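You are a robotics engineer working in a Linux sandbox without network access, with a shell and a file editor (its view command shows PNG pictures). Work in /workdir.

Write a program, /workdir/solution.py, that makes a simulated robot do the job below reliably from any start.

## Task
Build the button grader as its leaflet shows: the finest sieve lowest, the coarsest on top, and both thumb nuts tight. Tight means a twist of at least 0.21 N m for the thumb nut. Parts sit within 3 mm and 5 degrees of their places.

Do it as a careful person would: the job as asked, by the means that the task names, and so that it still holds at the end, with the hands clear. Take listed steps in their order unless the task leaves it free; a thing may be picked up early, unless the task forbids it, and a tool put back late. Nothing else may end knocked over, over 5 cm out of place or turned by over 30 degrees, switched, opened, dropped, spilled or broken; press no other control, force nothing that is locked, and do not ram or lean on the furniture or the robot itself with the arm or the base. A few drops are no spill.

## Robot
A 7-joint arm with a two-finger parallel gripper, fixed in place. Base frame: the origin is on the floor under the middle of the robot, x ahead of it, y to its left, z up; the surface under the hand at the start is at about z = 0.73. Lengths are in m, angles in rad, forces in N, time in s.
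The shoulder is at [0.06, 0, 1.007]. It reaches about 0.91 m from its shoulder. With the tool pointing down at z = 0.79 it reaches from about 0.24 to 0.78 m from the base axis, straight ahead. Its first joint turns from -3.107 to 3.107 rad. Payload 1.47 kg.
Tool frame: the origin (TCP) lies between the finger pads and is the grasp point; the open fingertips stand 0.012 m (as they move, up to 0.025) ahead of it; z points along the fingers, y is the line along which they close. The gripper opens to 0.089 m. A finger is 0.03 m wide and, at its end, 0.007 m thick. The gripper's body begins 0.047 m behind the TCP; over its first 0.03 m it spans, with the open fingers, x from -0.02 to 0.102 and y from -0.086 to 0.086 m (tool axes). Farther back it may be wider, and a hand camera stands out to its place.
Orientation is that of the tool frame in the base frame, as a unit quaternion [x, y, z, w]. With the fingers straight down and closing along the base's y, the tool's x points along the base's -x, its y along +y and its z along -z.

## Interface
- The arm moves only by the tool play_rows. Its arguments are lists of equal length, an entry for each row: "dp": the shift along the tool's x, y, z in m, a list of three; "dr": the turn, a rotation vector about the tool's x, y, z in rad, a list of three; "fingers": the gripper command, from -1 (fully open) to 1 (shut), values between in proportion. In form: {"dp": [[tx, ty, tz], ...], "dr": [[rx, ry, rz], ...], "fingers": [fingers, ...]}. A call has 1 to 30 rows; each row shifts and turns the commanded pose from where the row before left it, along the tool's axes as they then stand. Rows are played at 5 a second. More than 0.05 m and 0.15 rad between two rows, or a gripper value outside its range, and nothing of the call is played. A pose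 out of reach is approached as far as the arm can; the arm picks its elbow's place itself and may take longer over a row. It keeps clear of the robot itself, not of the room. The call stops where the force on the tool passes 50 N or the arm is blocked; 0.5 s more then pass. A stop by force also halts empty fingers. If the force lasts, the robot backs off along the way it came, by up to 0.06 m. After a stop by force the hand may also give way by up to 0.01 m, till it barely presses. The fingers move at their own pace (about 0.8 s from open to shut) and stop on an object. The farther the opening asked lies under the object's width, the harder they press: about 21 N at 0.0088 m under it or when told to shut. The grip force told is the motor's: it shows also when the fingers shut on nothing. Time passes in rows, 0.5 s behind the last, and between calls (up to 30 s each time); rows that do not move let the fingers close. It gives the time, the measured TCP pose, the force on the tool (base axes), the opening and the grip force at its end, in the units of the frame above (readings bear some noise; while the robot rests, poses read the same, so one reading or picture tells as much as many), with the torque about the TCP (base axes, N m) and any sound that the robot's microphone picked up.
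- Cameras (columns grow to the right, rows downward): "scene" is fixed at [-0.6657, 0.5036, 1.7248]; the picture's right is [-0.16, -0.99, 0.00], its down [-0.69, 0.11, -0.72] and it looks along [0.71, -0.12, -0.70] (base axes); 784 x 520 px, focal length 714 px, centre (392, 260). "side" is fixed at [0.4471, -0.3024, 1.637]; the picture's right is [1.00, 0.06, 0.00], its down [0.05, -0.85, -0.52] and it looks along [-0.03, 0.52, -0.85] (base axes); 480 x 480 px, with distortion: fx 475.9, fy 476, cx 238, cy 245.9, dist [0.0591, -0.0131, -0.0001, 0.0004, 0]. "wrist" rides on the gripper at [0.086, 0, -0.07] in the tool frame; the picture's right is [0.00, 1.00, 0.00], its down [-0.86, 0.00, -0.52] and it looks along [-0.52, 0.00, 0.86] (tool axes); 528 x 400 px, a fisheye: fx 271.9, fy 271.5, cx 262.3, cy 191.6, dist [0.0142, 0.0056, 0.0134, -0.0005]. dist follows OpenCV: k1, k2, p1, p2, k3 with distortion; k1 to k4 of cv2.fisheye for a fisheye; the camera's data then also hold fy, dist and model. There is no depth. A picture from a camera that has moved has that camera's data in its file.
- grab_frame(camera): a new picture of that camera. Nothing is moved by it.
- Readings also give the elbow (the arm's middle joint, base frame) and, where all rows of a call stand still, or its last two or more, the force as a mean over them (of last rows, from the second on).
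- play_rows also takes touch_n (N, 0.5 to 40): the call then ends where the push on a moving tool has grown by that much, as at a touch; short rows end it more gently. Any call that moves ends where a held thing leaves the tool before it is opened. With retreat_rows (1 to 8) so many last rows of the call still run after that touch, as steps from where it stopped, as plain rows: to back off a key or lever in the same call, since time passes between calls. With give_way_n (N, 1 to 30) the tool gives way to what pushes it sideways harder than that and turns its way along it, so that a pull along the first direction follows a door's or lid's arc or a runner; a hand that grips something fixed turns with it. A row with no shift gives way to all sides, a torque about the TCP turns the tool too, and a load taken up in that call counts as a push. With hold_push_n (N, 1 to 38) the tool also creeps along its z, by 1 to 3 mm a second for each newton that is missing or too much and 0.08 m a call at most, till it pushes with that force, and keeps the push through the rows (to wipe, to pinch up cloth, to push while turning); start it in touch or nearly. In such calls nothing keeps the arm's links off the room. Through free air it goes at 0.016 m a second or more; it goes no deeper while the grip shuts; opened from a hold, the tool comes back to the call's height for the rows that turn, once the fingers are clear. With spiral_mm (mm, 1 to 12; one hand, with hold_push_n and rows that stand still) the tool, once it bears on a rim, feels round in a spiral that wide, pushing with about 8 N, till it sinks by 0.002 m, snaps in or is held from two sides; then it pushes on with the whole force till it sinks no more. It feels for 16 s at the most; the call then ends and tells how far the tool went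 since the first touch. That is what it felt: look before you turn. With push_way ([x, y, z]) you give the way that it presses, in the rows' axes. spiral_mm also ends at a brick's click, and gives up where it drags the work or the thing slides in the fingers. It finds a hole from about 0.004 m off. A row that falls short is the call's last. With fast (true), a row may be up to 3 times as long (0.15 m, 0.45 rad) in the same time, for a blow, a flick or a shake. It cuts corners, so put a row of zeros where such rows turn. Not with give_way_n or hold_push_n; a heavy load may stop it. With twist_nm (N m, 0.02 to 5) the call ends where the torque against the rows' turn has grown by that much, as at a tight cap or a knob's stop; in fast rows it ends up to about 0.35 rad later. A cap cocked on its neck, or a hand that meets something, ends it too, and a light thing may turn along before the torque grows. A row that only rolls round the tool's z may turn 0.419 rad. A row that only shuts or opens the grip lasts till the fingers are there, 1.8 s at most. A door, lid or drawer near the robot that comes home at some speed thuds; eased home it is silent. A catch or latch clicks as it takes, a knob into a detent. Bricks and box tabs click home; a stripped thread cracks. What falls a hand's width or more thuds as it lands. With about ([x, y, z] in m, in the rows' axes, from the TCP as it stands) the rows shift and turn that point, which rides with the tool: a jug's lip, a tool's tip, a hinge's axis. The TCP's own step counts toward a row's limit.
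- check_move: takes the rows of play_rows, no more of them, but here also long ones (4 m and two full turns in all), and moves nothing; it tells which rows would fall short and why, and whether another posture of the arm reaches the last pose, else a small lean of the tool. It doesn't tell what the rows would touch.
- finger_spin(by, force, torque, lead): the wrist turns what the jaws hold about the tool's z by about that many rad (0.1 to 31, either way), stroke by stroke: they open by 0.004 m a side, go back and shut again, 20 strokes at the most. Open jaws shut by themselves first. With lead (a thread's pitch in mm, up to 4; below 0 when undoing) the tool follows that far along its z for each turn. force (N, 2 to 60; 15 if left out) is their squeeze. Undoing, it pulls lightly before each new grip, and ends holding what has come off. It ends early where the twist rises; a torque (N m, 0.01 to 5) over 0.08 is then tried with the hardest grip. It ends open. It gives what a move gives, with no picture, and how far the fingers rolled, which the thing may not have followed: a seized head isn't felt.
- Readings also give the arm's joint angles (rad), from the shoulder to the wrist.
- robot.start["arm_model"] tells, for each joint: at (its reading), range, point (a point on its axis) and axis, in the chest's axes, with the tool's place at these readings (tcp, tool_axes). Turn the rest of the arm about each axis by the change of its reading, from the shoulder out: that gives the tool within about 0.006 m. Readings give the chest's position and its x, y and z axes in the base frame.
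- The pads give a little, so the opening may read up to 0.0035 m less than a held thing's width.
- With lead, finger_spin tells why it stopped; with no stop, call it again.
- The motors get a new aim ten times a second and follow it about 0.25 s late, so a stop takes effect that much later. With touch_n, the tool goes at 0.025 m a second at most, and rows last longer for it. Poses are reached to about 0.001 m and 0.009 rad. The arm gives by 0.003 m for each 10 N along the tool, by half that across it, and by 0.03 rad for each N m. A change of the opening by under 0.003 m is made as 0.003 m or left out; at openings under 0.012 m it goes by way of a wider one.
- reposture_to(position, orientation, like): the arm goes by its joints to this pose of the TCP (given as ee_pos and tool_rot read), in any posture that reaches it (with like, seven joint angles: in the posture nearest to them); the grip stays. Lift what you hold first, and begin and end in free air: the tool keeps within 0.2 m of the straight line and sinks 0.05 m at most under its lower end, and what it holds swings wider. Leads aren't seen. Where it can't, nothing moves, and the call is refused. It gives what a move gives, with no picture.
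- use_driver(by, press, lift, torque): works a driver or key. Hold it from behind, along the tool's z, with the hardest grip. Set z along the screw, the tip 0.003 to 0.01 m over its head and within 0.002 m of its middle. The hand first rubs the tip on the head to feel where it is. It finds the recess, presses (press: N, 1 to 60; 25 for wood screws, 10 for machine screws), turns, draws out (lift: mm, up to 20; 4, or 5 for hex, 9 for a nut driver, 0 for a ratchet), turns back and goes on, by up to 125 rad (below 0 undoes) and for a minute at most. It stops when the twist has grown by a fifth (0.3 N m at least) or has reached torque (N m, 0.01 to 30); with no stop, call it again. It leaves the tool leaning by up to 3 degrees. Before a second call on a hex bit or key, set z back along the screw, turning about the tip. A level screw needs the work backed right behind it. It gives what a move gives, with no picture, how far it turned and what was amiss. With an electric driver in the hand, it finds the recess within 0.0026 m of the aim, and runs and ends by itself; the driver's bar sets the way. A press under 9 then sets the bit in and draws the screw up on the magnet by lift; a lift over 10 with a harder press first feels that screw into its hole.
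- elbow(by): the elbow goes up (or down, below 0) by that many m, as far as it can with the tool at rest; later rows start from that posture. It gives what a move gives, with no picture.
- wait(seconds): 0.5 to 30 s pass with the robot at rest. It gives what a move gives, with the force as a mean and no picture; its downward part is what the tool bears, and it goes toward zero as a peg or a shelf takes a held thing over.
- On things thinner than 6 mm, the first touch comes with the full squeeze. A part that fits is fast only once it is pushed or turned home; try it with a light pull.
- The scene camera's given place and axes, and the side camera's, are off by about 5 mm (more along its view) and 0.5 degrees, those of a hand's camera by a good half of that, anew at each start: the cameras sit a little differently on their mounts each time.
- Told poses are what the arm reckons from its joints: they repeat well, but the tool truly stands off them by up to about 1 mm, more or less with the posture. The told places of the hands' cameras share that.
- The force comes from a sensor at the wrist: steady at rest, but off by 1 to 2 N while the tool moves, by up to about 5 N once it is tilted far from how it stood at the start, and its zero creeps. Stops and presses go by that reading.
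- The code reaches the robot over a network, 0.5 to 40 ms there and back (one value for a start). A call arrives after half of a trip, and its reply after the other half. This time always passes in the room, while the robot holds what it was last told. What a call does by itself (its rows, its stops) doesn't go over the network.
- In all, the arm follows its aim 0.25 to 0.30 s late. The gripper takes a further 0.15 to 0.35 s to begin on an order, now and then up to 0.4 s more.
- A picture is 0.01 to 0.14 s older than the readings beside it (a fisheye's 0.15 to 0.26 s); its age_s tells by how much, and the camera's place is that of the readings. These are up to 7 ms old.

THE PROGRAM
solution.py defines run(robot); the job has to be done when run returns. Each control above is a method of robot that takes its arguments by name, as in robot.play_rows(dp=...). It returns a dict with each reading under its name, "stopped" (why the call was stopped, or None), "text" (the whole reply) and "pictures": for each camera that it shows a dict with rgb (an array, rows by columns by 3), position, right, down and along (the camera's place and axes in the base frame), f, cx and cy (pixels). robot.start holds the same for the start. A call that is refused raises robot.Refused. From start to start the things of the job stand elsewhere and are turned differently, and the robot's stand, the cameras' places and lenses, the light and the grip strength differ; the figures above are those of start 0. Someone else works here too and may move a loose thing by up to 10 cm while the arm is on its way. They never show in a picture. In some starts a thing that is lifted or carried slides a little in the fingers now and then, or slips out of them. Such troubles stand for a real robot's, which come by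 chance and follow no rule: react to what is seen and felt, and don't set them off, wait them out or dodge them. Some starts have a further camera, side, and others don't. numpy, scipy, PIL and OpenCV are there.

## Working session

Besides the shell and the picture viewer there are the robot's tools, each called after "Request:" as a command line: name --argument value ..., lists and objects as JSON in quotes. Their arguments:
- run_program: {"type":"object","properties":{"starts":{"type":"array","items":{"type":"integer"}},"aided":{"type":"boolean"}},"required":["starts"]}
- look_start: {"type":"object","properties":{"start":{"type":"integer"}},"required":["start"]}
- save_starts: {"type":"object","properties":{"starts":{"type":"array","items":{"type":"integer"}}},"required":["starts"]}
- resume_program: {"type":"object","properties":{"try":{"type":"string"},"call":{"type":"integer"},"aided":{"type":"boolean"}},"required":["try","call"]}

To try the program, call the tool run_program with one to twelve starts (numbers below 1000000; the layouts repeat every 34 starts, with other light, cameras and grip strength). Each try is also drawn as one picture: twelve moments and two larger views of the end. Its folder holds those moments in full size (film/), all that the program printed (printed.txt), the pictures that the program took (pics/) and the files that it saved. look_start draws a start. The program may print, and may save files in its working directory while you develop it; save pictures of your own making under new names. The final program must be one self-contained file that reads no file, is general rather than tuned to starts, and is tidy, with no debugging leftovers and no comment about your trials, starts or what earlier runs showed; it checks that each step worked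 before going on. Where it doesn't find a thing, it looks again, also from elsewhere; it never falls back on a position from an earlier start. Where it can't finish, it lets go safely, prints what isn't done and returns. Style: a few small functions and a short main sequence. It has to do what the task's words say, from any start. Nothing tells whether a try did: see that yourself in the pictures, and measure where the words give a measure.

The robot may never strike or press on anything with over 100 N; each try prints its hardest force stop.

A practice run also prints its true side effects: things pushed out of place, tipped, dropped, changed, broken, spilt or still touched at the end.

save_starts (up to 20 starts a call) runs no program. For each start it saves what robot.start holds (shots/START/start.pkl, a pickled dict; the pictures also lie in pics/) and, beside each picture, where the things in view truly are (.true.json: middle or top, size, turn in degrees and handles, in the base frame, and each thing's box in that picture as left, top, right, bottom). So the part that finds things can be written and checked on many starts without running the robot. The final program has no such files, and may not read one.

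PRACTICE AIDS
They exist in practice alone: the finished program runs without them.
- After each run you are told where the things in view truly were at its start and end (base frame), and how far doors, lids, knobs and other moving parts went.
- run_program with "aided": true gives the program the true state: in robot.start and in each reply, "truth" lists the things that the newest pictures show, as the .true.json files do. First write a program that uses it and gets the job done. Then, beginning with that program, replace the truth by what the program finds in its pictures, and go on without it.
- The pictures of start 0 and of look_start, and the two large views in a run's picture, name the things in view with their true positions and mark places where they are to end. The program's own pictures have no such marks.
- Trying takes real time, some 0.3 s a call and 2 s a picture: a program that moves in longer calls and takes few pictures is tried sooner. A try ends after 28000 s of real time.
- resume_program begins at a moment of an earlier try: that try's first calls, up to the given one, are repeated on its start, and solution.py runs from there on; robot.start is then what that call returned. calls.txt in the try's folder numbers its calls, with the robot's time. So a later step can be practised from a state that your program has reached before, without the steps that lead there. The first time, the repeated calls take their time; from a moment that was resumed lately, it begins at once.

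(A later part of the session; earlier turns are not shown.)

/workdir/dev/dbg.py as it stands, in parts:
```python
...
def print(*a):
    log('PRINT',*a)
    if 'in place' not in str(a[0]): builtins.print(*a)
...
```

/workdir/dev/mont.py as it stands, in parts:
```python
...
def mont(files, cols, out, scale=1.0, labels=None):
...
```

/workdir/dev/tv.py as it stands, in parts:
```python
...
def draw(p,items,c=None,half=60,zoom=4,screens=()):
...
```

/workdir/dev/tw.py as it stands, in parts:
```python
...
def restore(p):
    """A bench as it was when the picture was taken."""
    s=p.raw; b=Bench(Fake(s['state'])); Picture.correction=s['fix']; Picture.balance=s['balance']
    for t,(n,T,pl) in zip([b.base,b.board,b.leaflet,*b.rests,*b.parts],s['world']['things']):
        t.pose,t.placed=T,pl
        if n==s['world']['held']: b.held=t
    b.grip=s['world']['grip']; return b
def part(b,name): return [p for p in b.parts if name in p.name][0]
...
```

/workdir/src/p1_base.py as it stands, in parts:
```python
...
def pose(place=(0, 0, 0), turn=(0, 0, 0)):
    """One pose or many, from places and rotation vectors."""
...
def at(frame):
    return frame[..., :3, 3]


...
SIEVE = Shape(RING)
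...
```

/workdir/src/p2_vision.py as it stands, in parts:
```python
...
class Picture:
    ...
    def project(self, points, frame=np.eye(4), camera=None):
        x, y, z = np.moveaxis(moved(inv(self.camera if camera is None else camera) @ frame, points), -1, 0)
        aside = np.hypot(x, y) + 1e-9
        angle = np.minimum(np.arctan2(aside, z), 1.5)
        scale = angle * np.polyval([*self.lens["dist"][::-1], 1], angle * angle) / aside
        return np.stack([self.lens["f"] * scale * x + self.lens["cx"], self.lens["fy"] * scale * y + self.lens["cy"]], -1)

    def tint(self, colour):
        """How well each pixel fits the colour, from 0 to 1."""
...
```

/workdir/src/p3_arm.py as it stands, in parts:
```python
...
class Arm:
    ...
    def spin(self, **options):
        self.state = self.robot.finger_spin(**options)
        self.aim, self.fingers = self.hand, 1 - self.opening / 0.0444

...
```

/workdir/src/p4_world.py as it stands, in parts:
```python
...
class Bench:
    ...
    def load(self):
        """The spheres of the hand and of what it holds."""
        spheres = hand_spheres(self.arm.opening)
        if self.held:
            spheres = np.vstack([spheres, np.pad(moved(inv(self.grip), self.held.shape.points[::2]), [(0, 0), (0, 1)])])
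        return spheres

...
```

```bash
cd /workdir/dev; cat > q5.py <<'EOF'
from tw import *
P=load('015_start14'); pics=P[62:64]; b=restore(P[64]); p=part(b,'orange'); print([q.tag for q in P[60:66]])
ims=[]
for q in pics:
    ims.append(draw(q,[(SIEVE,p.pose)],c=at(p.pose),half=110,zoom=2))
    o=np.round(q.project(at(p.pose)[None])[0])-110; t=(np.dstack([q.tint('orange')]*3)*255).astype(np.uint8)
    ims.append(cv2.resize(cv2.warpAffine(t,np.float32([[1,0,-o[0]],[0,1,-o[1]]]),(220,220)),None,fx=2,fy=2))
    print([round(-(at(inv(p.pose@spin(k*np.pi/2))@q.camera)+.05*Y)[1]/norm(at(inv(p.pose@spin(k*np.pi/2))@q.camera)+.05*Y),2) for k in range(4)])
mont(ims,4,'a.png')
EOF
python q5.py
```

```text
['put_on', 'confirm', 'look', 'look', 'close_on', 'pick']
[np.float64(-0.67), np.float64(-0.5), np.float64(0.35), np.float64(0.11)]
[np.float64(0.29), np.float64(-0.54), np.float64(-0.63), np.float64(0.17)]
```

```bash
cd /workdir; ls; ls dev; wc -l src/*; cat src/p1_base.py src/p2_vision.py
```

```text
dev
pics
runs
shots
solution.py
src
start0
a.png
aided1.py
all.txt
b.png
build.py
c.png
c1.py
dbg.py
ed.py
fix0.npy
g1.py
g1b.py
g2.py
g3.py
gather.py
geo.py
lg.sh
lib0.py
lib1.py
mont.py
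probe.py
q1.py
q2.py
q3.py
q4.py
q5.py
q6.py
q7.py
q8.py
q9.py
sc0.png
sc12.png
sc18.png
sc24.png
sc30.png
sc6.png
sets.py
stats.py
t1.py
t2.py
t3.py
t4.py
t5.py
t6.py
tv.py
tw.py
v1.py
v2.py
v3.py
v4.py
v5.py
  141 src/p1_base.py
  216 src/p2_vision.py
  128 src/p3_arm.py
  125 src/p4_world.py
  204 src/p5_find.py
  289 src/p6_handle.py
 1103 total
"""Builds the button grader: pan, sieves from fine to coarse, cover, clamp bar, collars and thumb nuts.

Things are found by matching their outlines to pictures of the wrist camera. Poses are 4 x 4 matrices in the base frame.
"""
import itertools

import cv2
import numpy as np
from numpy.linalg import inv, norm
from scipy.spatial.transform import Rotation

X, Y, Z = np.eye(3)
MM, DEG = 0.001, np.pi / 180
TABLE = 0.730
RANDOM = np.random.default_rng(0)


# ---------------------------------------------------------------- geometry

def pose(place=(0, 0, 0), turn=(0, 0, 0)):
    """One pose or many, from places and rotation vectors."""
    place, turn = np.broadcast_arrays(np.asarray(place, float), np.asarray(turn, float))
    frame = np.tile(np.eye(4), place.shape[:-1] + (1, 1))
    frame[..., :3, 3] = place
    frame[..., :3, :3] = Rotation.from_rotvec(turn.reshape(-1, 3).copy()).as_matrix().reshape(place.shape + (3,))
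    return frame


def spin(angle, axis=Z):
    return pose(turn=np.multiply.outer(angle, axis))


def nudge(steps):
    return pose(steps[..., :3], steps[..., 3:6])


def at(frame):
    return frame[..., :3, 3]


def moved(frame, points):
    return points @ np.swapaxes(frame[..., :3, :3], -1, -2) + frame[..., None, :3, 3]


def grid(*axes):
    return np.stack(np.meshgrid(*axes, indexing="ij"), -1).reshape(-1, len(axes))


def wrap(angle):
    return (angle + np.pi) % (2 * np.pi) - np.pi


def ramp(value, zero, one):
    return np.clip((value - zero) / (one - zero), 0, 1)


class Shape:
    """A rigid body of tubes (bore, radius, bottom, top, x) and boxes (half length, half width, bottom, top), in mm."""

    def __init__(self, tubes=(), boxes=()):
        self.tubes, self.boxes = np.reshape(tubes, (-1, 5)) * MM, np.reshape(boxes, (-1, 4)) * MM
        lines = []
        for bore, radius, bottom, top, x in self.tubes:
            for r, z in itertools.product([bore, radius] if bore else [radius], [bottom, top]):
                angle = np.linspace(0, 2 * np.pi, int(np.clip(r / MM * 2, 12, 40)) + 1)
                r /= np.cos(angle[1] / 2)
                lines.append(np.stack([x + r * np.cos(angle), r * np.sin(angle), z + 0 * angle], 1))
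        for length, width, bottom, top in self.boxes:
            for a, b in itertools.combinations(grid([-length, length], [-width, width], [bottom, top]), 2):
                if np.count_nonzero(a != b) == 1:
                    lines.append(np.linspace(a, b, int(np.clip(norm(a - b) / (8 * MM), 2, 24)) + 1))
        self.points = np.vstack([(line[1:] + line[:-1]) / 2 for line in lines])
        self.steps = np.vstack([line[1:] - line[:-1] for line in lines])
        flanks = []
        for _, radius, bottom, top, x in self.tubes:
            count = int(np.clip((top - bottom) / (4 * MM), 1, 12))
            step = (top - bottom) / count
            flanks += [(x, side * radius, bottom + (k + 0.5) * step, step) for k in range(count) for side in (-1, 1)]
        self.flanks = np.reshape(flanks, (-1, 4))
        self.size, self.dots = norm(self.points, axis=1).max(), np.pad(self.points, [(0, 0), (0, 1)])

    def outline(self, eyes):
        """For each eye: points on the creases and the silhouette, the edge's piece at each, and which are in sight."""
        x, radius, z, step = self.flanks.T
        dx, dy = eyes[:, :1] - x, eyes[:, 1:2]
        angle = np.arctan2(dy, dx) + np.arccos(np.clip(radius / np.hypot(dx, dy), -1, 1))
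        flank = np.stack([x + radius * np.cos(angle), radius * np.sin(angle), z + 0 * angle], -1)
        points = np.concatenate([np.broadcast_to(self.points, (len(eyes),) + self.points.shape), flank], 1)
        steps = np.vstack([self.steps, np.outer(step, Z)])
        return points, steps, ~self.blocks(points, eyes[:, None])

    def blocks(self, points, eyes, skin=0.15 * MM):
        """Whether the body stands between the points and the eyes."""
        px, py, pz = np.moveaxis(points, -1, 0).astype(np.float32)
        dx, dy, dz = np.moveaxis(eyes - points + 1e-9, -1, 0).astype(np.float32)

        def span(start, way, low, high):
            a, b = (float(low + skin) - start) / way, (float(high - skin) - start) / way
            return np.maximum(np.minimum(a, b), 0), np.maximum(a, b)

        blocked = np.zeros(dx.shape, bool)
        for bore, radius, bottom, top, x in self.tubes.tolist():
            first, last = span(pz, dz, bottom, top)
            nearest = np.clip(-((px - x) * dx + py * dy) / (dx * dx + dy * dy), first, last)
            entry, leaving, least = ((px - x + t * dx) ** 2 + (py + t * dy) ** 2 for t in (first, last, nearest))
            blocked |= (last > first) & (least < (radius - skin) ** 2) & (np.maximum(entry, leaving) > (bore + skin) ** 2)
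        for length, width, bottom, top in self.boxes:
            first, last = zip(span(px, dx, -length, length), span(py, dy, -width, width), span(pz, dz, bottom, top))
            blocked |= np.min(last, 0) > np.max(first, 0)
        return blocked

    def distance(self, points):
        """From the body, with its bores filled, to the points; below zero inside."""
        x, y, z = np.moveaxis(points, -1, 0)
        solids = [(np.hypot(x - middle, y) - radius, bottom, top) for _, radius, bottom, top, middle in self.tubes]
        solids += [(np.maximum(abs(x) - length, abs(y) - width), bottom, top) for length, width, bottom, top in self.boxes]
        gaps = [(aside, np.maximum(bottom - z, z - top)) for aside, bottom, top in solids]
        return np.min([np.where((a > 0) & (b > 0), np.hypot(a, b), np.maximum(a, b)) for a, b in gaps], 0)


# Origins: the middle of each loose part, the middle of the base's and the board's underside, the middle of the leaflet's foot.
POST = 74
RING = [(47.7, 50, -7, 14, 0), (41.6, 47.2, -14, -6, 0)]
SIEVE = Shape(RING)
PAN = Shape(RING + [(0, 46, -13, -12, 0)])
COVER = Shape([(0, 50, -7, -3.7, 0), (0, 47.2, -14, -7, 0), (0, 15.5, -3.7, 13.6, 0)])
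BAR = Shape([(0, 4.4, 6.9, 7, x) for x in (-POST, POST)], [(90, 13, -7, 7)])
COLLAR = Shape([(4.6, 11, -8, 8, 0)])
NUT = Shape([(0, 14.6, -4.3, 9.2, 0), (4.4, 7.5, -10, -4.3, 0)])
BASE = Shape([(48, 53, 13.3, 20.3, 0)] + [(0, 7.5, 13.3, 171, x) for x in (-POST, POST)]
             + [(0, 4, 171, 214, x) for x in (-POST, POST)], [(95, 62.5, 0, 13.3)])
BOARD = Shape(boxes=[(420, 160, 0, 9)])
LEAFLET = Shape(boxes=[(210, 1, 6, 306)])
REST = Shape(boxes=[(7, 22, -19, -7)])


def fingertip(opening):
    """How far the fingertips stand ahead of the TCP."""
    return np.interp(opening, [0, 0.018, 0.031, 0.044, 0.067, 0.089], [0.024, 0.025, 0.0245, 0.0234, 0.0192, 0.012])


# ---------------------------------------------------------------- vision

HUES = {"red": (2, 11, 0.4), "orange": (25, 8, 0.55), "yellow": (46, 8, 0.55), "green": (132, 22, 0.35),
        "blue": (220, 22, 0.35), "brass": (62, 34, 0.58)}  # hue, its range, least saturation


def sample(image, uv):
    flat = uv.reshape(-1, uv.shape[-2], 2).astype(np.float32)
    return cv2.remap(image, flat, None, cv2.INTER_LINEAR).reshape(uv.shape[:-1] + image.shape[2:])


class Picture:
    """A picture of the wrist camera. All share one correction of the camera's told place and one white balance."""

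    correction = np.eye(4)
    balance = np.ones(3, np.float32)

    def __init__(self, data, hand, opening):
        self.lens, self.hand, self.fields = data, hand, {}
        self.rgb = cv2.GaussianBlur(data["rgb"].astype(np.float32), (0, 0), 0.6)
        axes = Rotation.from_matrix(np.column_stack([data["right"], data["down"], data["along"]]))
        self.told = pose(data["position"], axes.as_rotvec())
        free = np.zeros(self.rgb.shape[:2], np.uint8)
        cv2.circle(free, (round(data["cx"]), round(data["cy"])), 295, 1, -1)
        free[345:] = 0
        for side, (thick, near, far) in itertools.product((-1, 1), [(7, 0, 20), (13, 17, 50), (60, 48, 90)]):
            corners = grid([-15, 15], [0, thick], [-far, -near]) * MM + [0, opening / 2, fingertip(opening)]
            uv = self.project(moved(hand, corners * [1, side, 1]))
            cv2.fillConvexPoly(free, cv2.convexHull(uv.round().astype(np.int32)), 0)
        self.free = cv2.erode(free, np.ones((7, 7)), borderValue=0).astype(np.float32)

    @property
    def camera(self):
        return self.told @ Picture.correction

    def project(self, points, frame=np.eye(4), camera=None):
        x, y, z = np.moveaxis(moved(inv(self.camera if camera is None else camera) @ frame, points), -1, 0)
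        aside = np.hypot(x, y) + 1e-9
        angle = np.minimum(np.arctan2(aside, z), 1.5)
        scale = angle * np.polyval([*self.lens["dist"][::-1], 1], angle * angle) / aside
        return np.stack([self.lens["f"] * scale * x + self.lens["cx"], self.lens["fy"] * scale * y + self.lens["cy"]], -1)

    def tint(self, colour):
        """How well each pixel fits the colour, from 0 to 1."""
        if colour not in self.fields:
            rgb = self.rgb * Picture.balance
            hue, saturation, value = np.moveaxis(cv2.cvtColor(rgb, cv2.COLOR_RGB2HSV), -1, 0)
            usual = float(np.median(rgb.min(2)[self.free > 0]))
            if colour in HUES:
                middle, spread, least = HUES[colour]
                fit = ramp(abs((hue - middle + 180) % 360 - 180), spread + 4, spread - 2) * ramp(saturation, least - 0.08, least + 0.08)
            elif colour == "white":
                fit = ramp(rgb.min(2) / usual, 1.0, 1.8) * ramp(saturation, 0.32, 0.22)
            else:
                fit = ramp(value / usual, 0.95, 0.7) * ramp(saturation, 0.4, 0.25)
            self.fields[colour] = (fit * self.free).astype(np.float32)
        return self.fields[colour]

    def edges(self, colour, blur):
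        """The edges' normals as vectors of twice their angle, blurred; with a hue, only edges beside that hue."""
        if (colour, blur) not in self.fields:
            if blur:
                field = cv2.GaussianBlur(self.edges(colour, 0), (0, 0), blur) * (2.5 * blur)
            else:
                gx, gy = (cv2.Sobel(self.rgb, -1, *order) / 8 for order in [(1, 0), (0, 1)])
                strength = np.sqrt((gx * gx + gy * gy).mean(2)) + 1e-3
                thin = cv2.Canny((gx * 8).astype(np.int16), (gy * 8).astype(np.int16), 8, 14, L2gradient=True) > 0
                weight = thin * self.free / (strength * (strength + 0.03 * float(np.median(self.rgb))))
                if colour in HUES:
                    weight *= cv2.dilate(self.tint(colour), np.ones((7, 7)))
                field = np.dstack([(gx * gx - gy * gy).mean(2), 2 * (gx * gy).mean(2)]) * weight[..., None]
            self.fields[colour, blur] = field
        return self.fields[colour, blur]

    def trace(self, shape, poses, screens=()):
        """The shape's outline at each pose: its points, their pixels and normals, and the length in sight at each."""
        points, steps, seen = shape.outline(moved(inv(poses), at(self.camera)[None])[:, 0])
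        uv = self.project(points, poses)
        along = self.project(points + 0.1 * steps, poses) - uv
        length = norm(along, axis=-1) + 1e-9
        middle = at(poses).mean(0)
        sight = np.linspace(at(self.camera), middle, 30)
        cone = np.linspace(5 * MM, 5 * MM + shape.size + norm(at(poses) - middle, axis=1).max(), 30)
        for screen, place in screens:
            if (screen.distance(moved(inv(place), sight)) < cone).any():
                seen &= ~screen.blocks(moved(inv(place) @ poses, points), at(inv(place) @ self.camera))
        return points, uv, along[..., ::-1] * [1, -1] / length[..., None], 10 * length * seen * (sample(self.free, uv) > 0.5)


def support(shape, colour, poses, pictures, blur=1.0, screens=()):
    """For each pose: the length of outline that lies on edges in the pictures, and the length in sight."""
    found = length = 0
    for picture in pictures:
        _, uv, normal, piece = picture.trace(shape, poses, screens)
        field, nx, ny = sample(picture.edges(colour, blur), uv), normal[..., 0], normal[..., 1]
        found = found + (piece * np.minimum(field[..., 0] * (nx * nx - ny * ny) + field[..., 1] * 2 * nx * ny, 1)).sum(1)
        length = length + piece.sum(1)
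    return found, length


def search(shape, colour, guesses, spread, pictures, screens=(), rounds=14, coarse=4.0):
    """The pose that explains the most edges: the guesses are varied ever less, and ever fewer of them kept."""
    poses = np.array(guesses)
    if len(poses) > 300:
        batches = [support(shape, colour, batch, pictures, coarse, screens) for batch in np.array_split(poses, len(poses) // 300)]
        poses = poses[np.argsort(np.concatenate([0.2 * length - found for found, length in batches]))[:150]]
    for done in np.linspace(0, 1, rounds):
        blur = float(max(1, 2 ** round(np.log2(coarse) * (1 - 1.3 * done))))
        steps = RANDOM.normal(size=(len(poses), max(200 // len(poses), 6), 6)) * spread * 0.08 ** done
        steps[:, 0] = 0
        trials = poses[:, None] @ nudge(steps * RANDOM.uniform(0.3, 1, steps.shape[:2] + (1,)))
        found, length = support(shape, colour, trials.reshape(-1, 4, 4), pictures, blur, screens)
        score = (found - 0.2 * length).reshape(len(poses), -1)
        kept = np.argsort(-score.max(1))[:max(2, int(len(poses) * 0.8))]
        poses = trials[kept, score.argmax(1)[kept]]
    return poses[0]


def edge_offsets(picture, uv, normal, reach):
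    """How far along each normal the nearest clear edge lies, and how far that is to be trusted."""
    along = np.arange(-reach - 1, reach + 1.1, 0.25)
    profile = sample(picture.rgb, uv[:, None] + normal[:, None] * along[:, None])
    slope = norm(profile[:, 6:] - profile[:, :-6], axis=2)
    before, middle, after, along = slope[:, :-2], slope[:, 1:-1], slope[:, 2:], along[4:-4]
    peaks = middle * (middle >= before) * (middle > after)
    best = np.arange(len(uv)), np.argmax(peaks * np.exp(-2 * (along / reach) ** 2), 1)
    shift = 0.125 * (before - after)[best] / np.minimum((before - 2 * middle + after)[best], -1e-6)
    return along[best[1]] + shift, peaks[best] ** 2 / (peaks[best] ** 2 + 30 ** 2)


def polish(bodies, place, spread, pictures, screens=(), reach=2.0, calibrate=False):
    """Least squares of the outlines' distances to edges. The bodies are (shape, pose on the place) and move as one."""
    spread = np.r_[spread, np.repeat([4 * MM, 0.7 * DEG], 3) * calibrate]
    free = np.flatnonzero(spread)
    change, correction = np.zeros(12), Picture.correction
    for _ in range(6):
        tries = change + np.vstack([np.zeros(12), 1e-3 * np.diag(spread)[free]])
        places, corrections = place @ nudge(tries), correction @ nudge(tries[:, 6:])
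        Picture.correction = corrections[0]
        matrix, pull = np.eye(len(free)), -change[free] / spread[free]
        for picture, (shape, offset) in itertools.product(pictures, bodies):
            others = [*screens, *((other, places[0] @ where) for other, where in bodies if where is not offset)]
            points, uv, normal, piece = (a[0] for a in picture.trace(shape, places[:1] @ offset, others))
            seen = piece > 0.3
            if seen.any():
                miss, trust = edge_offsets(picture, uv[seen], normal[seen], reach)
                shifted = picture.project(points[seen], places[1:] @ offset, picture.told @ corrections[1:])
                slopes = ((shifted - uv[seen]) * normal[seen]).sum(2) / 1e-3
                weight = trust * np.minimum(piece[seen], 6) / 3 / (1 + (3 * miss / reach) ** 2) ** 2
                matrix, pull = matrix + slopes * weight @ slopes.T, pull + slopes @ (weight * miss)
        change[free] += np.linalg.solve(matrix, pull) * spread[free]
    return place @ nudge(change)


def blobs(colour, radii, pictures, frame, half, screens=()):
    """Places on the frame's plane where an annulus of the colour stands out from its surroundings, with their contrast."""
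    cell = 2.5 * MM
    xs, ys = (np.arange(-h, h, cell) for h in half)
    points = moved(frame, grid(xs, ys, [0])).reshape(len(xs), len(ys), 3)
    total = seen = 0
    for picture in pictures:
        uv, eye = picture.project(points), at(picture.camera)
        tint, weight = sample(picture.tint(colour), uv), norm(points - eye, axis=2) ** -4
        lit = tint > 0.02
        for shape, place in screens:
            local = moved(inv(place), points[lit])
            weight[lit] *= ~shape.blocks(local, at(inv(place) @ picture.camera)) & (shape.distance(local) > 3 * MM)
        total, seen = total + weight * tint, seen + weight * sample(picture.free, uv)
    inner, outer = radii
    span = np.arange(-round(1.7 * outer / cell) - 1, round(1.7 * outer / cell) + 2) * cell
    away = np.hypot(span, span[:, None])
    part, around = (away >= inner) & (away <= outer), (away > max(1.3 * outer, outer + 6 * MM)) & (away <= span[-1])
    sector = np.round(np.arctan2(span, span[:, None]) * 4 / np.pi) % 8
    masks = [part] + [around & (sector == k) for k in range(8)]
    inside, *beside = (cv2.filter2D(total / (seen + 1e-9), -1, mask / mask.sum()) for mask in masks)
    contrast = inside - np.sort(beside, 0)[-2:].mean(0)
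    peaks = (contrast == cv2.dilate(contrast, (away <= 1.5 * outer).astype(np.uint8))) & (contrast > 0.08)
    return sorted(zip(contrast[peaks], points[peaks]), key=lambda peak: -peak[0])


def quality(shape, colour, place, pictures, screens=()):
    """The share of the outline that lies on edges."""
    found, length = support(shape, colour, place[None], pictures, 1.0, screens)
    return found[0] / max(length[0], 40)


def mesh_turn(place, pictures):
    """By how much a sieve's wires are turned from the axes of its pose, within 45 degrees."""
    span = np.arange(-38, 38, 0.5) * MM
    points, angles, energy = grid(span, span, [-12 * MM]), np.arange(0, 180, 0.5) * DEG, 0
    for picture in pictures:
        uv = picture.project(points, place).reshape(len(span), len(span), 2)
        grey = sample(picture.rgb, uv).mean(2)
        wires = np.clip(grey - cv2.GaussianBlur(grey, (0, 0), 4), -25, 25) * sample(picture.free, uv)
        seen = (norm(points[:, :2], axis=1) < 38 * MM) & ~SIEVE.blocks(points, at(inv(place) @ picture.camera))
        strips = (np.stack([np.cos(angles), np.sin(angles)], 1) @ points[seen, :2].T / 0.0007 + 60).astype(int)
        energy = energy + np.array([(np.bincount(strip, wires.ravel()[seen]) ** 2).sum() for strip in strips])
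    energy = energy.reshape(2, -1).sum(0)
    return wrap(4 * angles[np.argmax(sum(np.roll(energy, shift) for shift in range(-3, 4)))]) / 4


def label_turn(place, colour, pictures, screens):
    """The quarter turn that brings the -y axis of a sieve's pose to its label, or None while that is unseen."""
    angle, z = grid(np.linspace(-14, 14, 9) * DEG, np.linspace(0, 7, 4) * MM).T
    patch, pale = np.stack([0.05 * np.sin(angle), -0.05 * np.cos(angle), z], 1), np.zeros(4)
    for quarter, picture in itertools.product(range(4), pictures):
        side = place @ spin(quarter * np.pi / 2)
        way, uv = at(inv(side) @ picture.camera) + 0.05 * Y, picture.project(patch, side)[None]
        seen = sample(picture.free, uv)[0] > 0.5
        for shape, where in screens:
            seen &= ~shape.blocks(moved(inv(where) @ side, patch), at(inv(where) @ picture.camera))
        if -way[1] > 0.2 * norm(way) and seen.mean() > 0.6:
            pale[quarter] = max(pale[quarter], 1 - sample(picture.tint(colour), uv)[0, seen].mean())
    return np.argmax(pale) * np.pi / 2 if pale.max() > 0.65 else None
```

```bash
cd /workdir; cat src/p3_arm.py src/p4_world.py
```

```text
# ---------------------------------------------------------------- the arm

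SHOULDER = np.array([0.06, 0, 1.007])
CAMERA = np.array([0.086, 0, -0.07])


class Trouble(Exception):
    """A step didn't work, and may be tried again."""


class Lost(Exception):
    """The job can't be finished."""


def tool(yaw, lean=0.0, place=(0, 0, 0)):
    """Fingers down and the camera looking along yaw; a lean above zero lowers the camera."""
    return pose(place) @ spin(yaw) @ np.diag([-1.0, 1, -1, 1]) @ spin(lean, -Y)


def lifted(frame, height):
    return pose(np.multiply.outer(height, Z)) @ frame


def tilt(frame):
    return np.arccos(np.clip(frame[..., 2, 2], -1, 1))


def bearing(places):
    return np.arctan2(places[..., 1], places[..., 0] - SHOULDER[0])


def attitude(hands):
    """The hand's lean as a level rotation vector, and its roll from the middle of the last joint's range."""
    axis = np.cross(-Z, hands[..., :3, 2])
    lean = axis / (norm(axis, axis=-1, keepdims=True) + 1e-9) * (np.pi - tilt(hands))[..., None]
    upright = pose(turn=-lean) @ hands
    return lean, wrap(np.arctan2(upright[..., 1, 0], upright[..., 0, 0]) - bearing(at(hands)))


def reachable(hands):
    way = hands[..., :3, 2]
    wrist = at(hands) - 0.247 * way - SHOULDER
    stretch = np.hypot((wrist * way).sum(-1), norm(np.cross(wrist, way), axis=-1) - 0.076)
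    return (stretch < 0.638) & (stretch > 0.24) & (abs(attitude(hands)[1]) < 2.7)


def between(start, end, step):
    """Poses after start, up to end; the hand turns the way that its last joint can."""
    (lean, roll), places = attitude(np.array([start, end])), at(np.array([start, end]))
    yaw = roll + bearing(places) - np.pi
    if abs(wrap(yaw[1] - yaw[0])) < 0.3:
        yaw[1] = yaw[0] + wrap(yaw[1] - yaw[0])
    count = int(max(norm(places[1] - places[0]) / step, (abs(yaw[1] - yaw[0]) + norm(lean[1] - lean[0])) / 0.14)) + 1
    place, lean, yaw = (np.linspace(*ends, count + 1)[1:] for ends in (places, lean, yaw))
    return pose(place, lean) @ tool(yaw)


def hand_spheres(opening):
    """Spheres (x, y, z, radius) in the tool frame that stand for the fingers, the gripper, the camera and the wrist."""
    tip, half = fingertip(opening) / MM, opening / 2 / MM
    side = [(x, half + y, tip - z, 0) for x in (-15, -7.5, 0, 7.5, 15) for y, z in [(0, 0), (7, 0), (13, 8), (0, 17), (13, 19), (13, 30)]]
    side += [(x, half + 10, tip - 50, 9) for x in (-9, 9)] + [(x, y, -50, 3) for x in (-17, 27) for y in (8, 25, 42)]
    side += [(0, half + 21, tip - 60, 10), (0, 42 + 0.7 * half, -46 - 0.3 * half, 13), (0, 45 + 0.5 * half, -75, 15),
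             (5, 11, -70, 25), (5, 30, -70, 25), (0, 20, -100, 32), (-45, 8, -97, 17), (92, 6, -83, 19)]
    middle = [(0, 0, z, 44) for z in (-140, -180, -220, -260)] + [(-42, 0, -122, 26), (68, 0, -102, 11), (50, 0, -114, 11)]
    return np.vstack([side, np.multiply(side, [1, -1, 1, 1]), middle]) * MM


class Arm:
    def __init__(self, robot):
        self.robot, self.state = robot, robot.start
        self.aim, self.fingers = self.hand, -1.0

    @property
    def hand(self):
        return pose(self.state["ee_pos"], Rotation.from_quat(self.state["tool_rot"]).as_rotvec())

    @property
    def opening(self):
        return self.state["width"]

    def rows(self, poses):
        steps = inv([self.aim, *poses[:-1]]) @ poses
        turns = Rotation.from_matrix(steps[:, :3, :3]).as_rotvec()
        return {"dp": at(steps).tolist(), "dr": turns.tolist(), "fingers": [self.fingers] * len(poses)}

    def can_follow(self, poses):
        few = poses[np.unique(np.linspace(0, len(poses) - 1, 30).round().astype(int))]
        return not self.robot.check_move(**self.rows(few)).get("would fall short")

    def play(self, poses, **options):
        """Follows the poses; tells whether it came to the last one."""
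        for first in range(0, len(poses), 30):
            batch = np.array(poses[first:first + 30])
            self.state, self.aim = self.robot.play_rows(**self.rows(batch), **options), batch[-1]
            if self.state["stopped"] or norm(at(self.hand) - at(self.aim)) > 8 * MM:
                self.aim = self.hand
                return False
        return True

    def move(self, goal, step=0.03, **options):
        return self.play([*between(self.aim, goal, step), goal], **options)

    def ease(self, goal):
        """A slow move that must not meet anything."""
        if not self.move(goal, 0.005, touch_n=6):
            raise Trouble("something is in the way")

    def trim(self, goal):
        """Small moves till the hand reads as at the goal."""
        self.ease(goal)
        for _ in range(3):
            if norm((at(self.hand) - at(goal))[:2]) > 0.5 * MM:
                self.aim = self.hand
                self.ease(goal)

    def grip(self, opening):
        self.fingers = float(np.clip(1 - opening / 0.0444, -1, 1))
        self.play([self.aim] * 3)

    def spin(self, **options):
        self.state = self.robot.finger_spin(**options)
        self.aim, self.fingers = self.hand, 1 - self.opening / 0.0444

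    def picture(self):
        return Picture(self.robot.grab_frame(camera="wrist")["pictures"]["wrist"], self.hand, self.opening)


# ---------------------------------------------------------------- the things on the table

class Thing:
    """Its seat is its place in the finished grader, in the base's axes, and it meets the grader a way (entry) above that."""

    def __init__(self, name, shape, colour=None, seat=(0, 0, 0), entry=0):
        self.name, self.shape, self.colour = name, shape, colour
        self.seat, self.entry = pose(np.multiply(seat, MM)), entry * MM
        self.pose, self.placed, self.tries, self.not_at = None, False, 0, []
        self.keyed = False  # whether its label is to face the front


def leaflet_parts():
    """The parts in the leaflet's order; the sieves go from the 10 mm mesh to the 25 mm mesh."""
    sieves = enumerate(["blue", "green", "yellow", "orange", "red"])
    return [Thing("catch pan", PAN, "white", (0, 0, 30), 7),
            *(Thing(colour + " sieve", SIEVE, colour, (0, 0, 51 + 21 * k), 7) for k, colour in sieves),
            Thing("cover", COVER, "black", (0, 0, 156), 7),
            Thing("clamp bar", BAR, None, (0, 0, 178), 43),
            *(Thing(side + " collar", COLLAR, "white", (x, 0, 193), 29) for side, x in [("right", POST), ("left", -POST)]),
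            *(Thing(side + " thumb nut", NUT, "brass", (x, 0, 211), 13) for side, x in [("right", POST), ("left", -POST)])]


class Bench:
    """The arm, where the things are known to be, and what the hand holds."""

    def __init__(self, robot):
        self.arm, self.parts = Arm(robot), leaflet_parts()
        self.base, self.board, self.leaflet = Thing("base", BASE), Thing("board", BOARD), Thing("leaflet", LEAFLET)
        self.rests = [Thing("rest", REST), Thing("rest", REST)]  # the bar waits on them
        self.held = self.grip = None  # the held part, and the hand's pose in that part's axes

    def things(self, but=()):
        everything = [self.base, self.board, self.leaflet, *self.rests, *self.parts]
        return [thing for thing in everything if thing.pose is not None and thing is not self.held and thing not in but]

    def screens(self, but=()):
        """What may hide a thing from the camera."""
        screens = [(thing.shape, thing.pose) for thing in self.things([self.board, *self.rests, *but])]
        return screens + [(self.held.shape, self.arm.hand @ inv(self.grip))] if self.held and self.held not in but else screens

    def clearance(self, frames, spheres, but=()):
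        """For each frame: the least gap from its spheres to the table, the things and the bounds of the work space."""
        points = moved(frames, spheres[:, :3])
        gaps = np.minimum(points[..., 2] - TABLE, 1.45 - points[..., 2])
        if self.board.pose is not None:
            gaps = np.minimum(gaps, 0.63 - abs(moved(inv(self.board.pose), points)[..., 0]))
        for thing in self.things(but):
            near = norm(points - at(thing.pose), axis=-1) < thing.shape.size + 0.07
            gaps[near] = np.minimum(gaps[near], thing.shape.distance(moved(inv(thing.pose), points[near])))
        return (gaps - spheres[:, 3]).min(-1)

    def load(self):
        """The spheres of the hand and of what it holds."""
        spheres = hand_spheres(self.arm.opening)
        if self.held:
            spheres = np.vstack([spheres, np.pad(moved(inv(self.grip), self.held.shape.points[::2]), [(0, 0), (0, 1)])])
        return spheres

    def ground(self, place):
        on_board = self.board.shape.distance(moved(inv(self.board.pose), (place * [1, 1, 0] + Z * TABLE)[None]))[0] < 1e-4
        return TABLE + on_board * BOARD.boxes[0, 3]


def routes(bench, start, goal):
    """Corners of ways to the goal: up, across to a via point, up or down there, across and down. Low and short ways first."""
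    front = at(bench.base.pose @ pose([0, -0.13, 0]))
    inward = [SHOULDER + (at(end) - SHOULDER) * 0.8 for end in (start, goal)]
    found = []
    for height, via, turned in itertools.product(np.arange(0.8, 1.13, 0.025), [at(goal), at(start), front, *inward], [goal, start]):
        first, second = (max(end[2, 3], height) for end in (start, goal))
        corners = np.array([start, start, turned, turned, goal, goal])
        corners[2:4, :2, 3], corners[1:5, 2, 3] = via[:2], [first, first, second, second]
        legs = norm(np.diff(at(corners), axis=0), axis=1)
        found.append((legs @ (1 + 8 * (corners[1:, 2, 3] - TABLE) * bool(bench.held)) + 0.01 * height, corners))
    return [corners for _, corners in sorted(found, key=lambda entry: entry[0])]


def plan_way(bench, goal, checks=6):
    """The rows of a free way to the goal, or None."""
    arm, spheres, tried = bench.arm, bench.load(), set()
    margin = min(9 * MM, *(bench.clearance(np.array([arm.aim, goal]), spheres) - MM))
    for corners in routes(bench, arm.aim, goal):
        key = corners.round(4).tobytes()
        if key in tried or not reachable(corners[2:]).all():
            continue
        tried.add(key)
        legs = [(a, b) for a, b in zip(corners, corners[1:]) if not np.allclose(a, b)] or [(goal, goal)]
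        level = [between(a, b, 0.012) for a, b in legs if not np.allclose(a[:2], b[:2])]
        if all((bench.clearance(leg, spheres) > 10 * MM).all() for leg in level):
            rows = np.vstack([[*between(a, b, 0.035), b] for a, b in legs])
            if (bench.clearance(rows, spheres) > margin).all():
                if arm.can_follow(rows):
                    return rows
                checks -= 1
                if not checks:
                    break
    return None


def travel(bench, goals):
    """Goes to the first of the goals that has a free way; tells which."""
    for number, goal in enumerate(goals[:12]):
        rows = plan_way(bench, goal)
        if rows is not None:
            if not bench.arm.play(rows):
                raise Trouble(bench.arm.state["stopped"] or "the arm fell short")
            return number
    raise Trouble("no free way")


def look(bench, target, offset):
    """A picture of the target, from as near to the offset as the hand can get."""
    count = 4000
    eyes = target + offset + RANDOM.normal(size=(count, 3)) * RANDOM.uniform(0, 0.1, (count, 1))
    lean = RANDOM.uniform(-35, 25, count) * DEG
    hands = tool(RANDOM.uniform(-np.pi, np.pi, count), lean, eyes) @ pose(-CAMERA)
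    x, y, z = (moved(inv(hands), target[None])[:, 0] - CAMERA).T
    cost = norm(eyes - target - offset, axis=1) / 0.02 + abs(attitude(hands)[1] - attitude(bench.arm.aim)[1]) / 2 + abs(lean)
    good = np.flatnonzero(reachable(hands) & (abs(np.arctan2(-x, z) - 20 * DEG) < 9 * DEG) & (abs(y / z) < 0.5) & (z > 0.13))
    good = good[bench.clearance(hands[good], bench.load()) > 20 * MM]
    travel(bench, hands[good[np.argsort(cost[good])]])
    return bench.arm.picture()
```

```bash
cd /workdir; cat src/p5_find.py
```

```text
# ---------------------------------------------------------------- finding things

ALONE = np.eye(4)
FLAT = np.array([15 * MM, 15 * MM, 0, 0, 0, 8 * DEG])  # how far a thing that lies flat may be off
TURNS = np.arange(24) * 15 * DEG
LEANS = {SIEVE: [10], PAN: [10], COVER: [10], COLLAR: [10, 90], NUT: [0, 35, 90, 180]}
BLOB = {SIEVE: (0.04, 0.052), PAN: (0, 0.05), COVER: (0, 0.05), COLLAR: (0, 0.011), NUT: (0, 0.015)}
CLEAR = {SIEVE: 0.25, PAN: 0.45, COVER: 0.35, BAR: 0.35, COLLAR: 0.35, NUT: 0.24, BASE: 0.35}  # least quality of a true match


def around(place, far, step, turns):
    """Poses on a level grid round the place."""
    span = np.arange(-far, far + step / 2, step)
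    x, y, turn = grid(span, span, turns).T
    return place @ pose(np.stack([x, y, 0 * x], 1), np.outer(turn, Z))


def level(place):
    """The pose, turned upright."""
    return pose(at(place), Z * np.arctan2(place[1, 0] - place[0, 1], place[0, 0] + place[1, 1]))


def find_base(bench):
    """Looks down at the table, here and to both sides, till the base is seen."""
    arm = bench.arm
    arm.move(lifted(arm.aim, 1.1 - arm.aim[2, 3]))
    for side in bearing(at(arm.aim)) + np.array([0, -35, 35, -70, 70, -105]) * DEG:
        if abs(side) < 100 * DEG:
            arm.move(tool(side + np.pi, -25 * DEG, spin(side)[:3, 0] * 0.48 + Z * 1.2) @ pose(-CAMERA))
            pictures = [arm.picture()]
            spots = blobs("white", (0, 0.08), pictures, pose(Z * (TABLE + 0.022)), (0.8, 0.8))[:10]
            guesses = [pose(spot - Z * 0.013, Z * yaw) for _, spot in spots for yaw in np.arange(0, np.pi, np.pi / 12)]
            base = search(BASE, None, guesses, FLAT, pictures) if guesses else None
            if guesses and quality(BASE, None, base, pictures) > 0.42:
                bench.base.pose = base if base[:3, 1] @ at(base) > 0 else base @ spin(np.pi)
                return
    raise Trouble("the base isn't to be seen")


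def overview(bench, stray=0.0):
    """Pictures from above the left, the middle and the right of the board; stray varies the viewpoints."""
    pictures, frame = [], bench.base.pose if bench.board.pose is None else bench.board.pose @ pose(0.05 * Y)
    for x in sorted([-0.28, 0, 0.3], key=lambda x: x * at(inv(frame) @ bench.arm.aim)[0], reverse=True):
        eye, lean = np.array([x, 0, 1.13 - frame[2, 3]]) + stray * RANDOM.uniform(-1, 1, 3) * [1, 1, 0.2], -20 * DEG - 3 * stray
        travel(bench, [frame @ tool(-np.pi / 2, lean, eye * [k, 1, 1] + (k - 1) * 0.3 * Y) @ pose(-CAMERA) for k in (1, 0.8, 0.6)])
        pictures.append(bench.arm.picture())
    return pictures


def calibrate(bench):
    """Corrects the camera's place from views all round the base, then finds the board and the leaflet."""
    base, pictures = bench.base, []
    for roll, lean in np.array([(100, -10), (50, 0), (-50, 0), (-100, -10)]) * DEG:
        hand = tool(bearing(at(base.pose)) + np.pi + roll, lean, at(base.pose) + Z * 0.09) @ pose([0.155, 0, -0.257] - CAMERA)
        inward = (SHOULDER - at(base.pose)) * [1, 1, 0]
        travel(bench, [pose(inward * share) @ hand for share in np.arange(0, 0.4, 0.06)])
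        pictures.append(bench.arm.picture())
    pictures += overview(bench)
    base.pose = search(BASE, None, [base.pose], FLAT, pictures)
    for reach in (6, 3, 2, 1.5):
        base.pose = polish([(BASE, ALONE)], base.pose, FLAT, pictures, reach=reach, calibrate=True)
    if quality(BASE, None, base.pose, pictures) < 0.45:
        raise Trouble("the views of the base don't agree")
    on_table = lifted(base.pose, TABLE - base.pose[2, 3])
    board = search(BOARD, None, around(on_table @ pose(-0.05 * Y), 0.12, 0.01, [0]), FLAT * [1, 1, 1, 1, 1, 0.3], pictures[4:])
    bench.board.pose = polish([(BOARD, ALONE)], board, FLAT, pictures)
    uv = pictures[5].project(grid(np.arange(-0.3, 0.3, 0.02), np.arange(-0.14, 0.14, 0.02), [0.009]), bench.board.pose)[None]
    grey = np.median(sample(pictures[5].rgb, uv)[0], 0)
    Picture.balance = grey.mean() / grey
    guesses = around(bench.board.pose @ pose(0.22 * Y), 0.16, 0.016, np.arange(-15, 16, 5) * DEG) @ spin(-30 * DEG, X)
    leaflet = search(LEAFLET, None, guesses, np.array([10 * MM, 10 * MM, 4 * MM, DEG, DEG, 2 * DEG]), pictures)
    bench.leaflet.pose = leaflet if quality(LEAFLET, None, leaflet, pictures) > 0.3 else None
    return pictures[4:]


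def spot_bar(bench, last, pictures):
    """The bar mirrors the room and has no colour of its own: it is sought by its edges, ever wider round its last place."""
    spread = np.array([8 * MM, 8 * MM, 6 * MM, 0, 3 * DEG, 5 * DEG])
    low = lifted(level(last), TABLE + 0.022 - last[2, 3])
    for guesses in [last], around(low, 0.14, 0.01, np.arange(0, np.pi, np.pi / 18)):
        found = search(BAR, None, guesses, spread, pictures, bench.screens())
        if quality(BAR, None, found, pictures, bench.screens()) > 0.45:
            return found
    return None


def spot(bench, part, pictures):
    """The part's rough pose, or None. It is sought on the table and, as less likely, on top of the grader."""
    top = max([20 * MM] + [other.seat[2, 3] + 7 * MM for other in bench.parts if other.placed and other.shape not in (COLLAR, NUT)])
    planes = [(1.0, bench.board.pose @ pose([0, 0.075, 0.02]), (0.58, 0.255)), (0.5, lifted(bench.base.pose, top + 0.014), (0.12, 0.09))]
    shape, screens, finds = part.shape, bench.screens(), []
    for odds, frame, half in planes:
        for contrast, place in blobs(part.colour, BLOB[shape], pictures, frame, half, screens)[:2 + len(part.not_at)]:
            found, merit = pose(place), contrast * odds / 3 ** sum(norm(place - wrong) < 0.025 for wrong in part.not_at)
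            if shape not in (COLLAR, NUT):
                found = search(shape, part.colour, [found], 1.5 * freedom(shape, 6 * MM), pictures, screens, 10)
                merit *= ramp(quality(shape, part.colour, found, pictures, screens) / CLEAR[shape], 0.5, 1.2)
            finds.append((merit, found))
    merit, found = max(finds, key=lambda find: find[0], default=(0, None))
    return found if merit else None


def survey(bench, pictures):
    """Finds the grader again, and roughly all parts that are still loose."""
    loose = [part for part in bench.parts if not part.placed]
    last = {part: part.pose for part in loose}
    for part in loose:
        part.pose = None
    find_grader(bench, pictures)
    for part in sorted(loose, key=lambda part: [SIEVE, COVER, PAN, BAR, NUT, COLLAR].index(part.shape)):
        if part.shape is BAR:
            part.pose = spot_bar(bench, bench.board.pose @ pose([0, -0.105, 0.028]) if last[part] is None else last[part], pictures)
            if part.pose is not None and bench.rests[0].pose is None:
                bench.rests[0].pose, bench.rests[1].pose = (part.pose @ pose(side * 0.045 * X) for side in (-1, 1))
        else:
            part.pose = spot(bench, part, pictures)


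def find_grader(bench, pictures):
    """Measures the base afresh, as it is loose; what is on it goes along."""
    base, placed = bench.base, [part for part in bench.parts if part.placed]
    on_studs = [part for part in placed if part.shape in (BAR, COLLAR)]
    screens = bench.screens([base])
    found = search(BASE, None, [base.pose], FLAT / 4, pictures, screens, rounds=6, coarse=2.0)
    if quality(BASE, None, found, pictures, screens) < CLEAR[BASE]:
        screens = bench.screens([base, *placed])
        found = search(BASE, None, around(base.pose, 0.11, 0.01, np.arange(-30, 31, 10) * DEG), FLAT / 2, pictures, screens)
        if quality(BASE, None, found, pictures, screens) < 0.8 * CLEAR[BASE]:
            raise Trouble("the base isn't to be seen")
    for refined in False, True:
        if refined:
            bodies = [(BASE, ALONE)] + [(part.shape, part.seat) for part in on_studs]
            found = polish(bodies, found, FLAT / 4, pictures, bench.screens([base, *on_studs]))
        for part in placed:
            part.pose = found @ inv(base.pose) @ part.pose
        base.pose = found


def freedom(shape, shift):
    """How far a part may be off along and about its axes, when its outline may be off by the shift."""
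    turn = min(shift / shape.size, 0.2)
    return np.array([shift, shift, shift, 0, turn, turn] if shape is BAR else [shift, shift, shift, turn, turn, 0])


def best_fit(bench, part, pictures):
    """Each way that the part may lie is fitted by itself; one that floats or sinks into something counts for less."""
    shape, screens, found = part.shape, bench.screens([part]), part.pose

    def merit(place):
        on_edges, length = support(shape, part.colour, place[None], pictures, 1.0, screens)
        gap = bench.clearance(place[None], shape.dots, [part])
        return ((on_edges - 0.2 * length) * (1 - 0.3 * ramp(abs(gap), 2 * MM, 4 * MM)))[0]

    for shift, coarse in (6 * MM, 4.0), (3 * MM, 2.0):
        starts = [[found]] + [pose(at(found)) @ spin(TURNS[::2]) @ spin(lean * DEG, Y) for lean in LEANS.get(shape, [])]
        found = max((search(shape, part.colour, start, freedom(shape, shift), pictures, screens, 9, coarse) for start in starts), key=merit)
    return found


def measure(bench, part, pictures):
    """The part's pose from close pictures, whichever way it lies."""
    shape, screens, spread = part.shape, bench.screens([part]), freedom(part.shape, 6 * MM)
    found = polish([(shape, ALONE)], best_fit(bench, part, pictures), spread, pictures, screens)
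    sunk = shape in (COLLAR, NUT) and bench.clearance(found[None], shape.dots, [part])[0] < -4.5 * MM
    if sunk or quality(shape, part.colour, found, pictures, screens) < CLEAR[shape]:
        part.not_at.append(at(part.pose))
        raise Trouble("it isn't where it was seen")
    if shape in (COLLAR, BAR) and found[2, 2] < 0:
        found = found @ spin(np.pi, X)
    if tilt(found) < (8 if shape is NUT else 3) * DEG:
        found, standing = level(found), bench.ground(at(found)) - shape.points[:, 2].min()
        found[2, 3] = standing if abs(found[2, 3] - standing) < 3 * MM else found[2, 3]
        return polish([(shape, ALONE)], found, spread * [1, 1, 0, 0, 0, 1], pictures, screens)
    return found if shape is BAR else pose(at(found), Z * np.arctan2(found[1, 2], found[0, 2])) @ spin(tilt(found), Y)


def examine(bench, part):
    """Looks at the part from near and from several sides: two for a big one, more till a sieve's label shows."""
    small = part.shape in (COLLAR, NUT)
    first = 1 if attitude(bench.arm.aim)[1] < 0 else -1
    offsets = [(bench.base.pose @ spin(first * side * DEG))[:3, :3] @ np.array([0, -0.14, 0.18]) * (0.75 if small else 1)
               for side in (55, -55, -170, -115, 115, 0)]
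    pictures = [look(bench, at(part.pose), offset) for offset in offsets[:2 + small]]
    part.pose = measure(bench, part, pictures)
    if part.shape is SIEVE:
        part.pose = part.pose @ spin(mesh_turn(part.pose, pictures))
        while (turn := label_turn(part.pose, part.colour, pictures, bench.screens([part]))) is None and len(pictures) < 6:
            pictures.append(look(bench, at(part.pose), offsets[len(pictures)]))
        part.pose, part.keyed = part.pose @ spin(turn or 0.0), turn is not None and part.tries < 4


def locate(bench, part):
    """Finds the part exactly; where it isn't at its last place, the whole table is searched again from other viewpoints."""
    for attempt in range(5):
        if attempt or part.pose is None:
            survey(bench, overview(bench, 0.02 * attempt))
        if part.pose is not None:
            try:
                return examine(bench, part)
            except Trouble as trouble:
                print(f"{part.name}: {trouble}; looking again")
    raise Lost("it isn't to be found")
```

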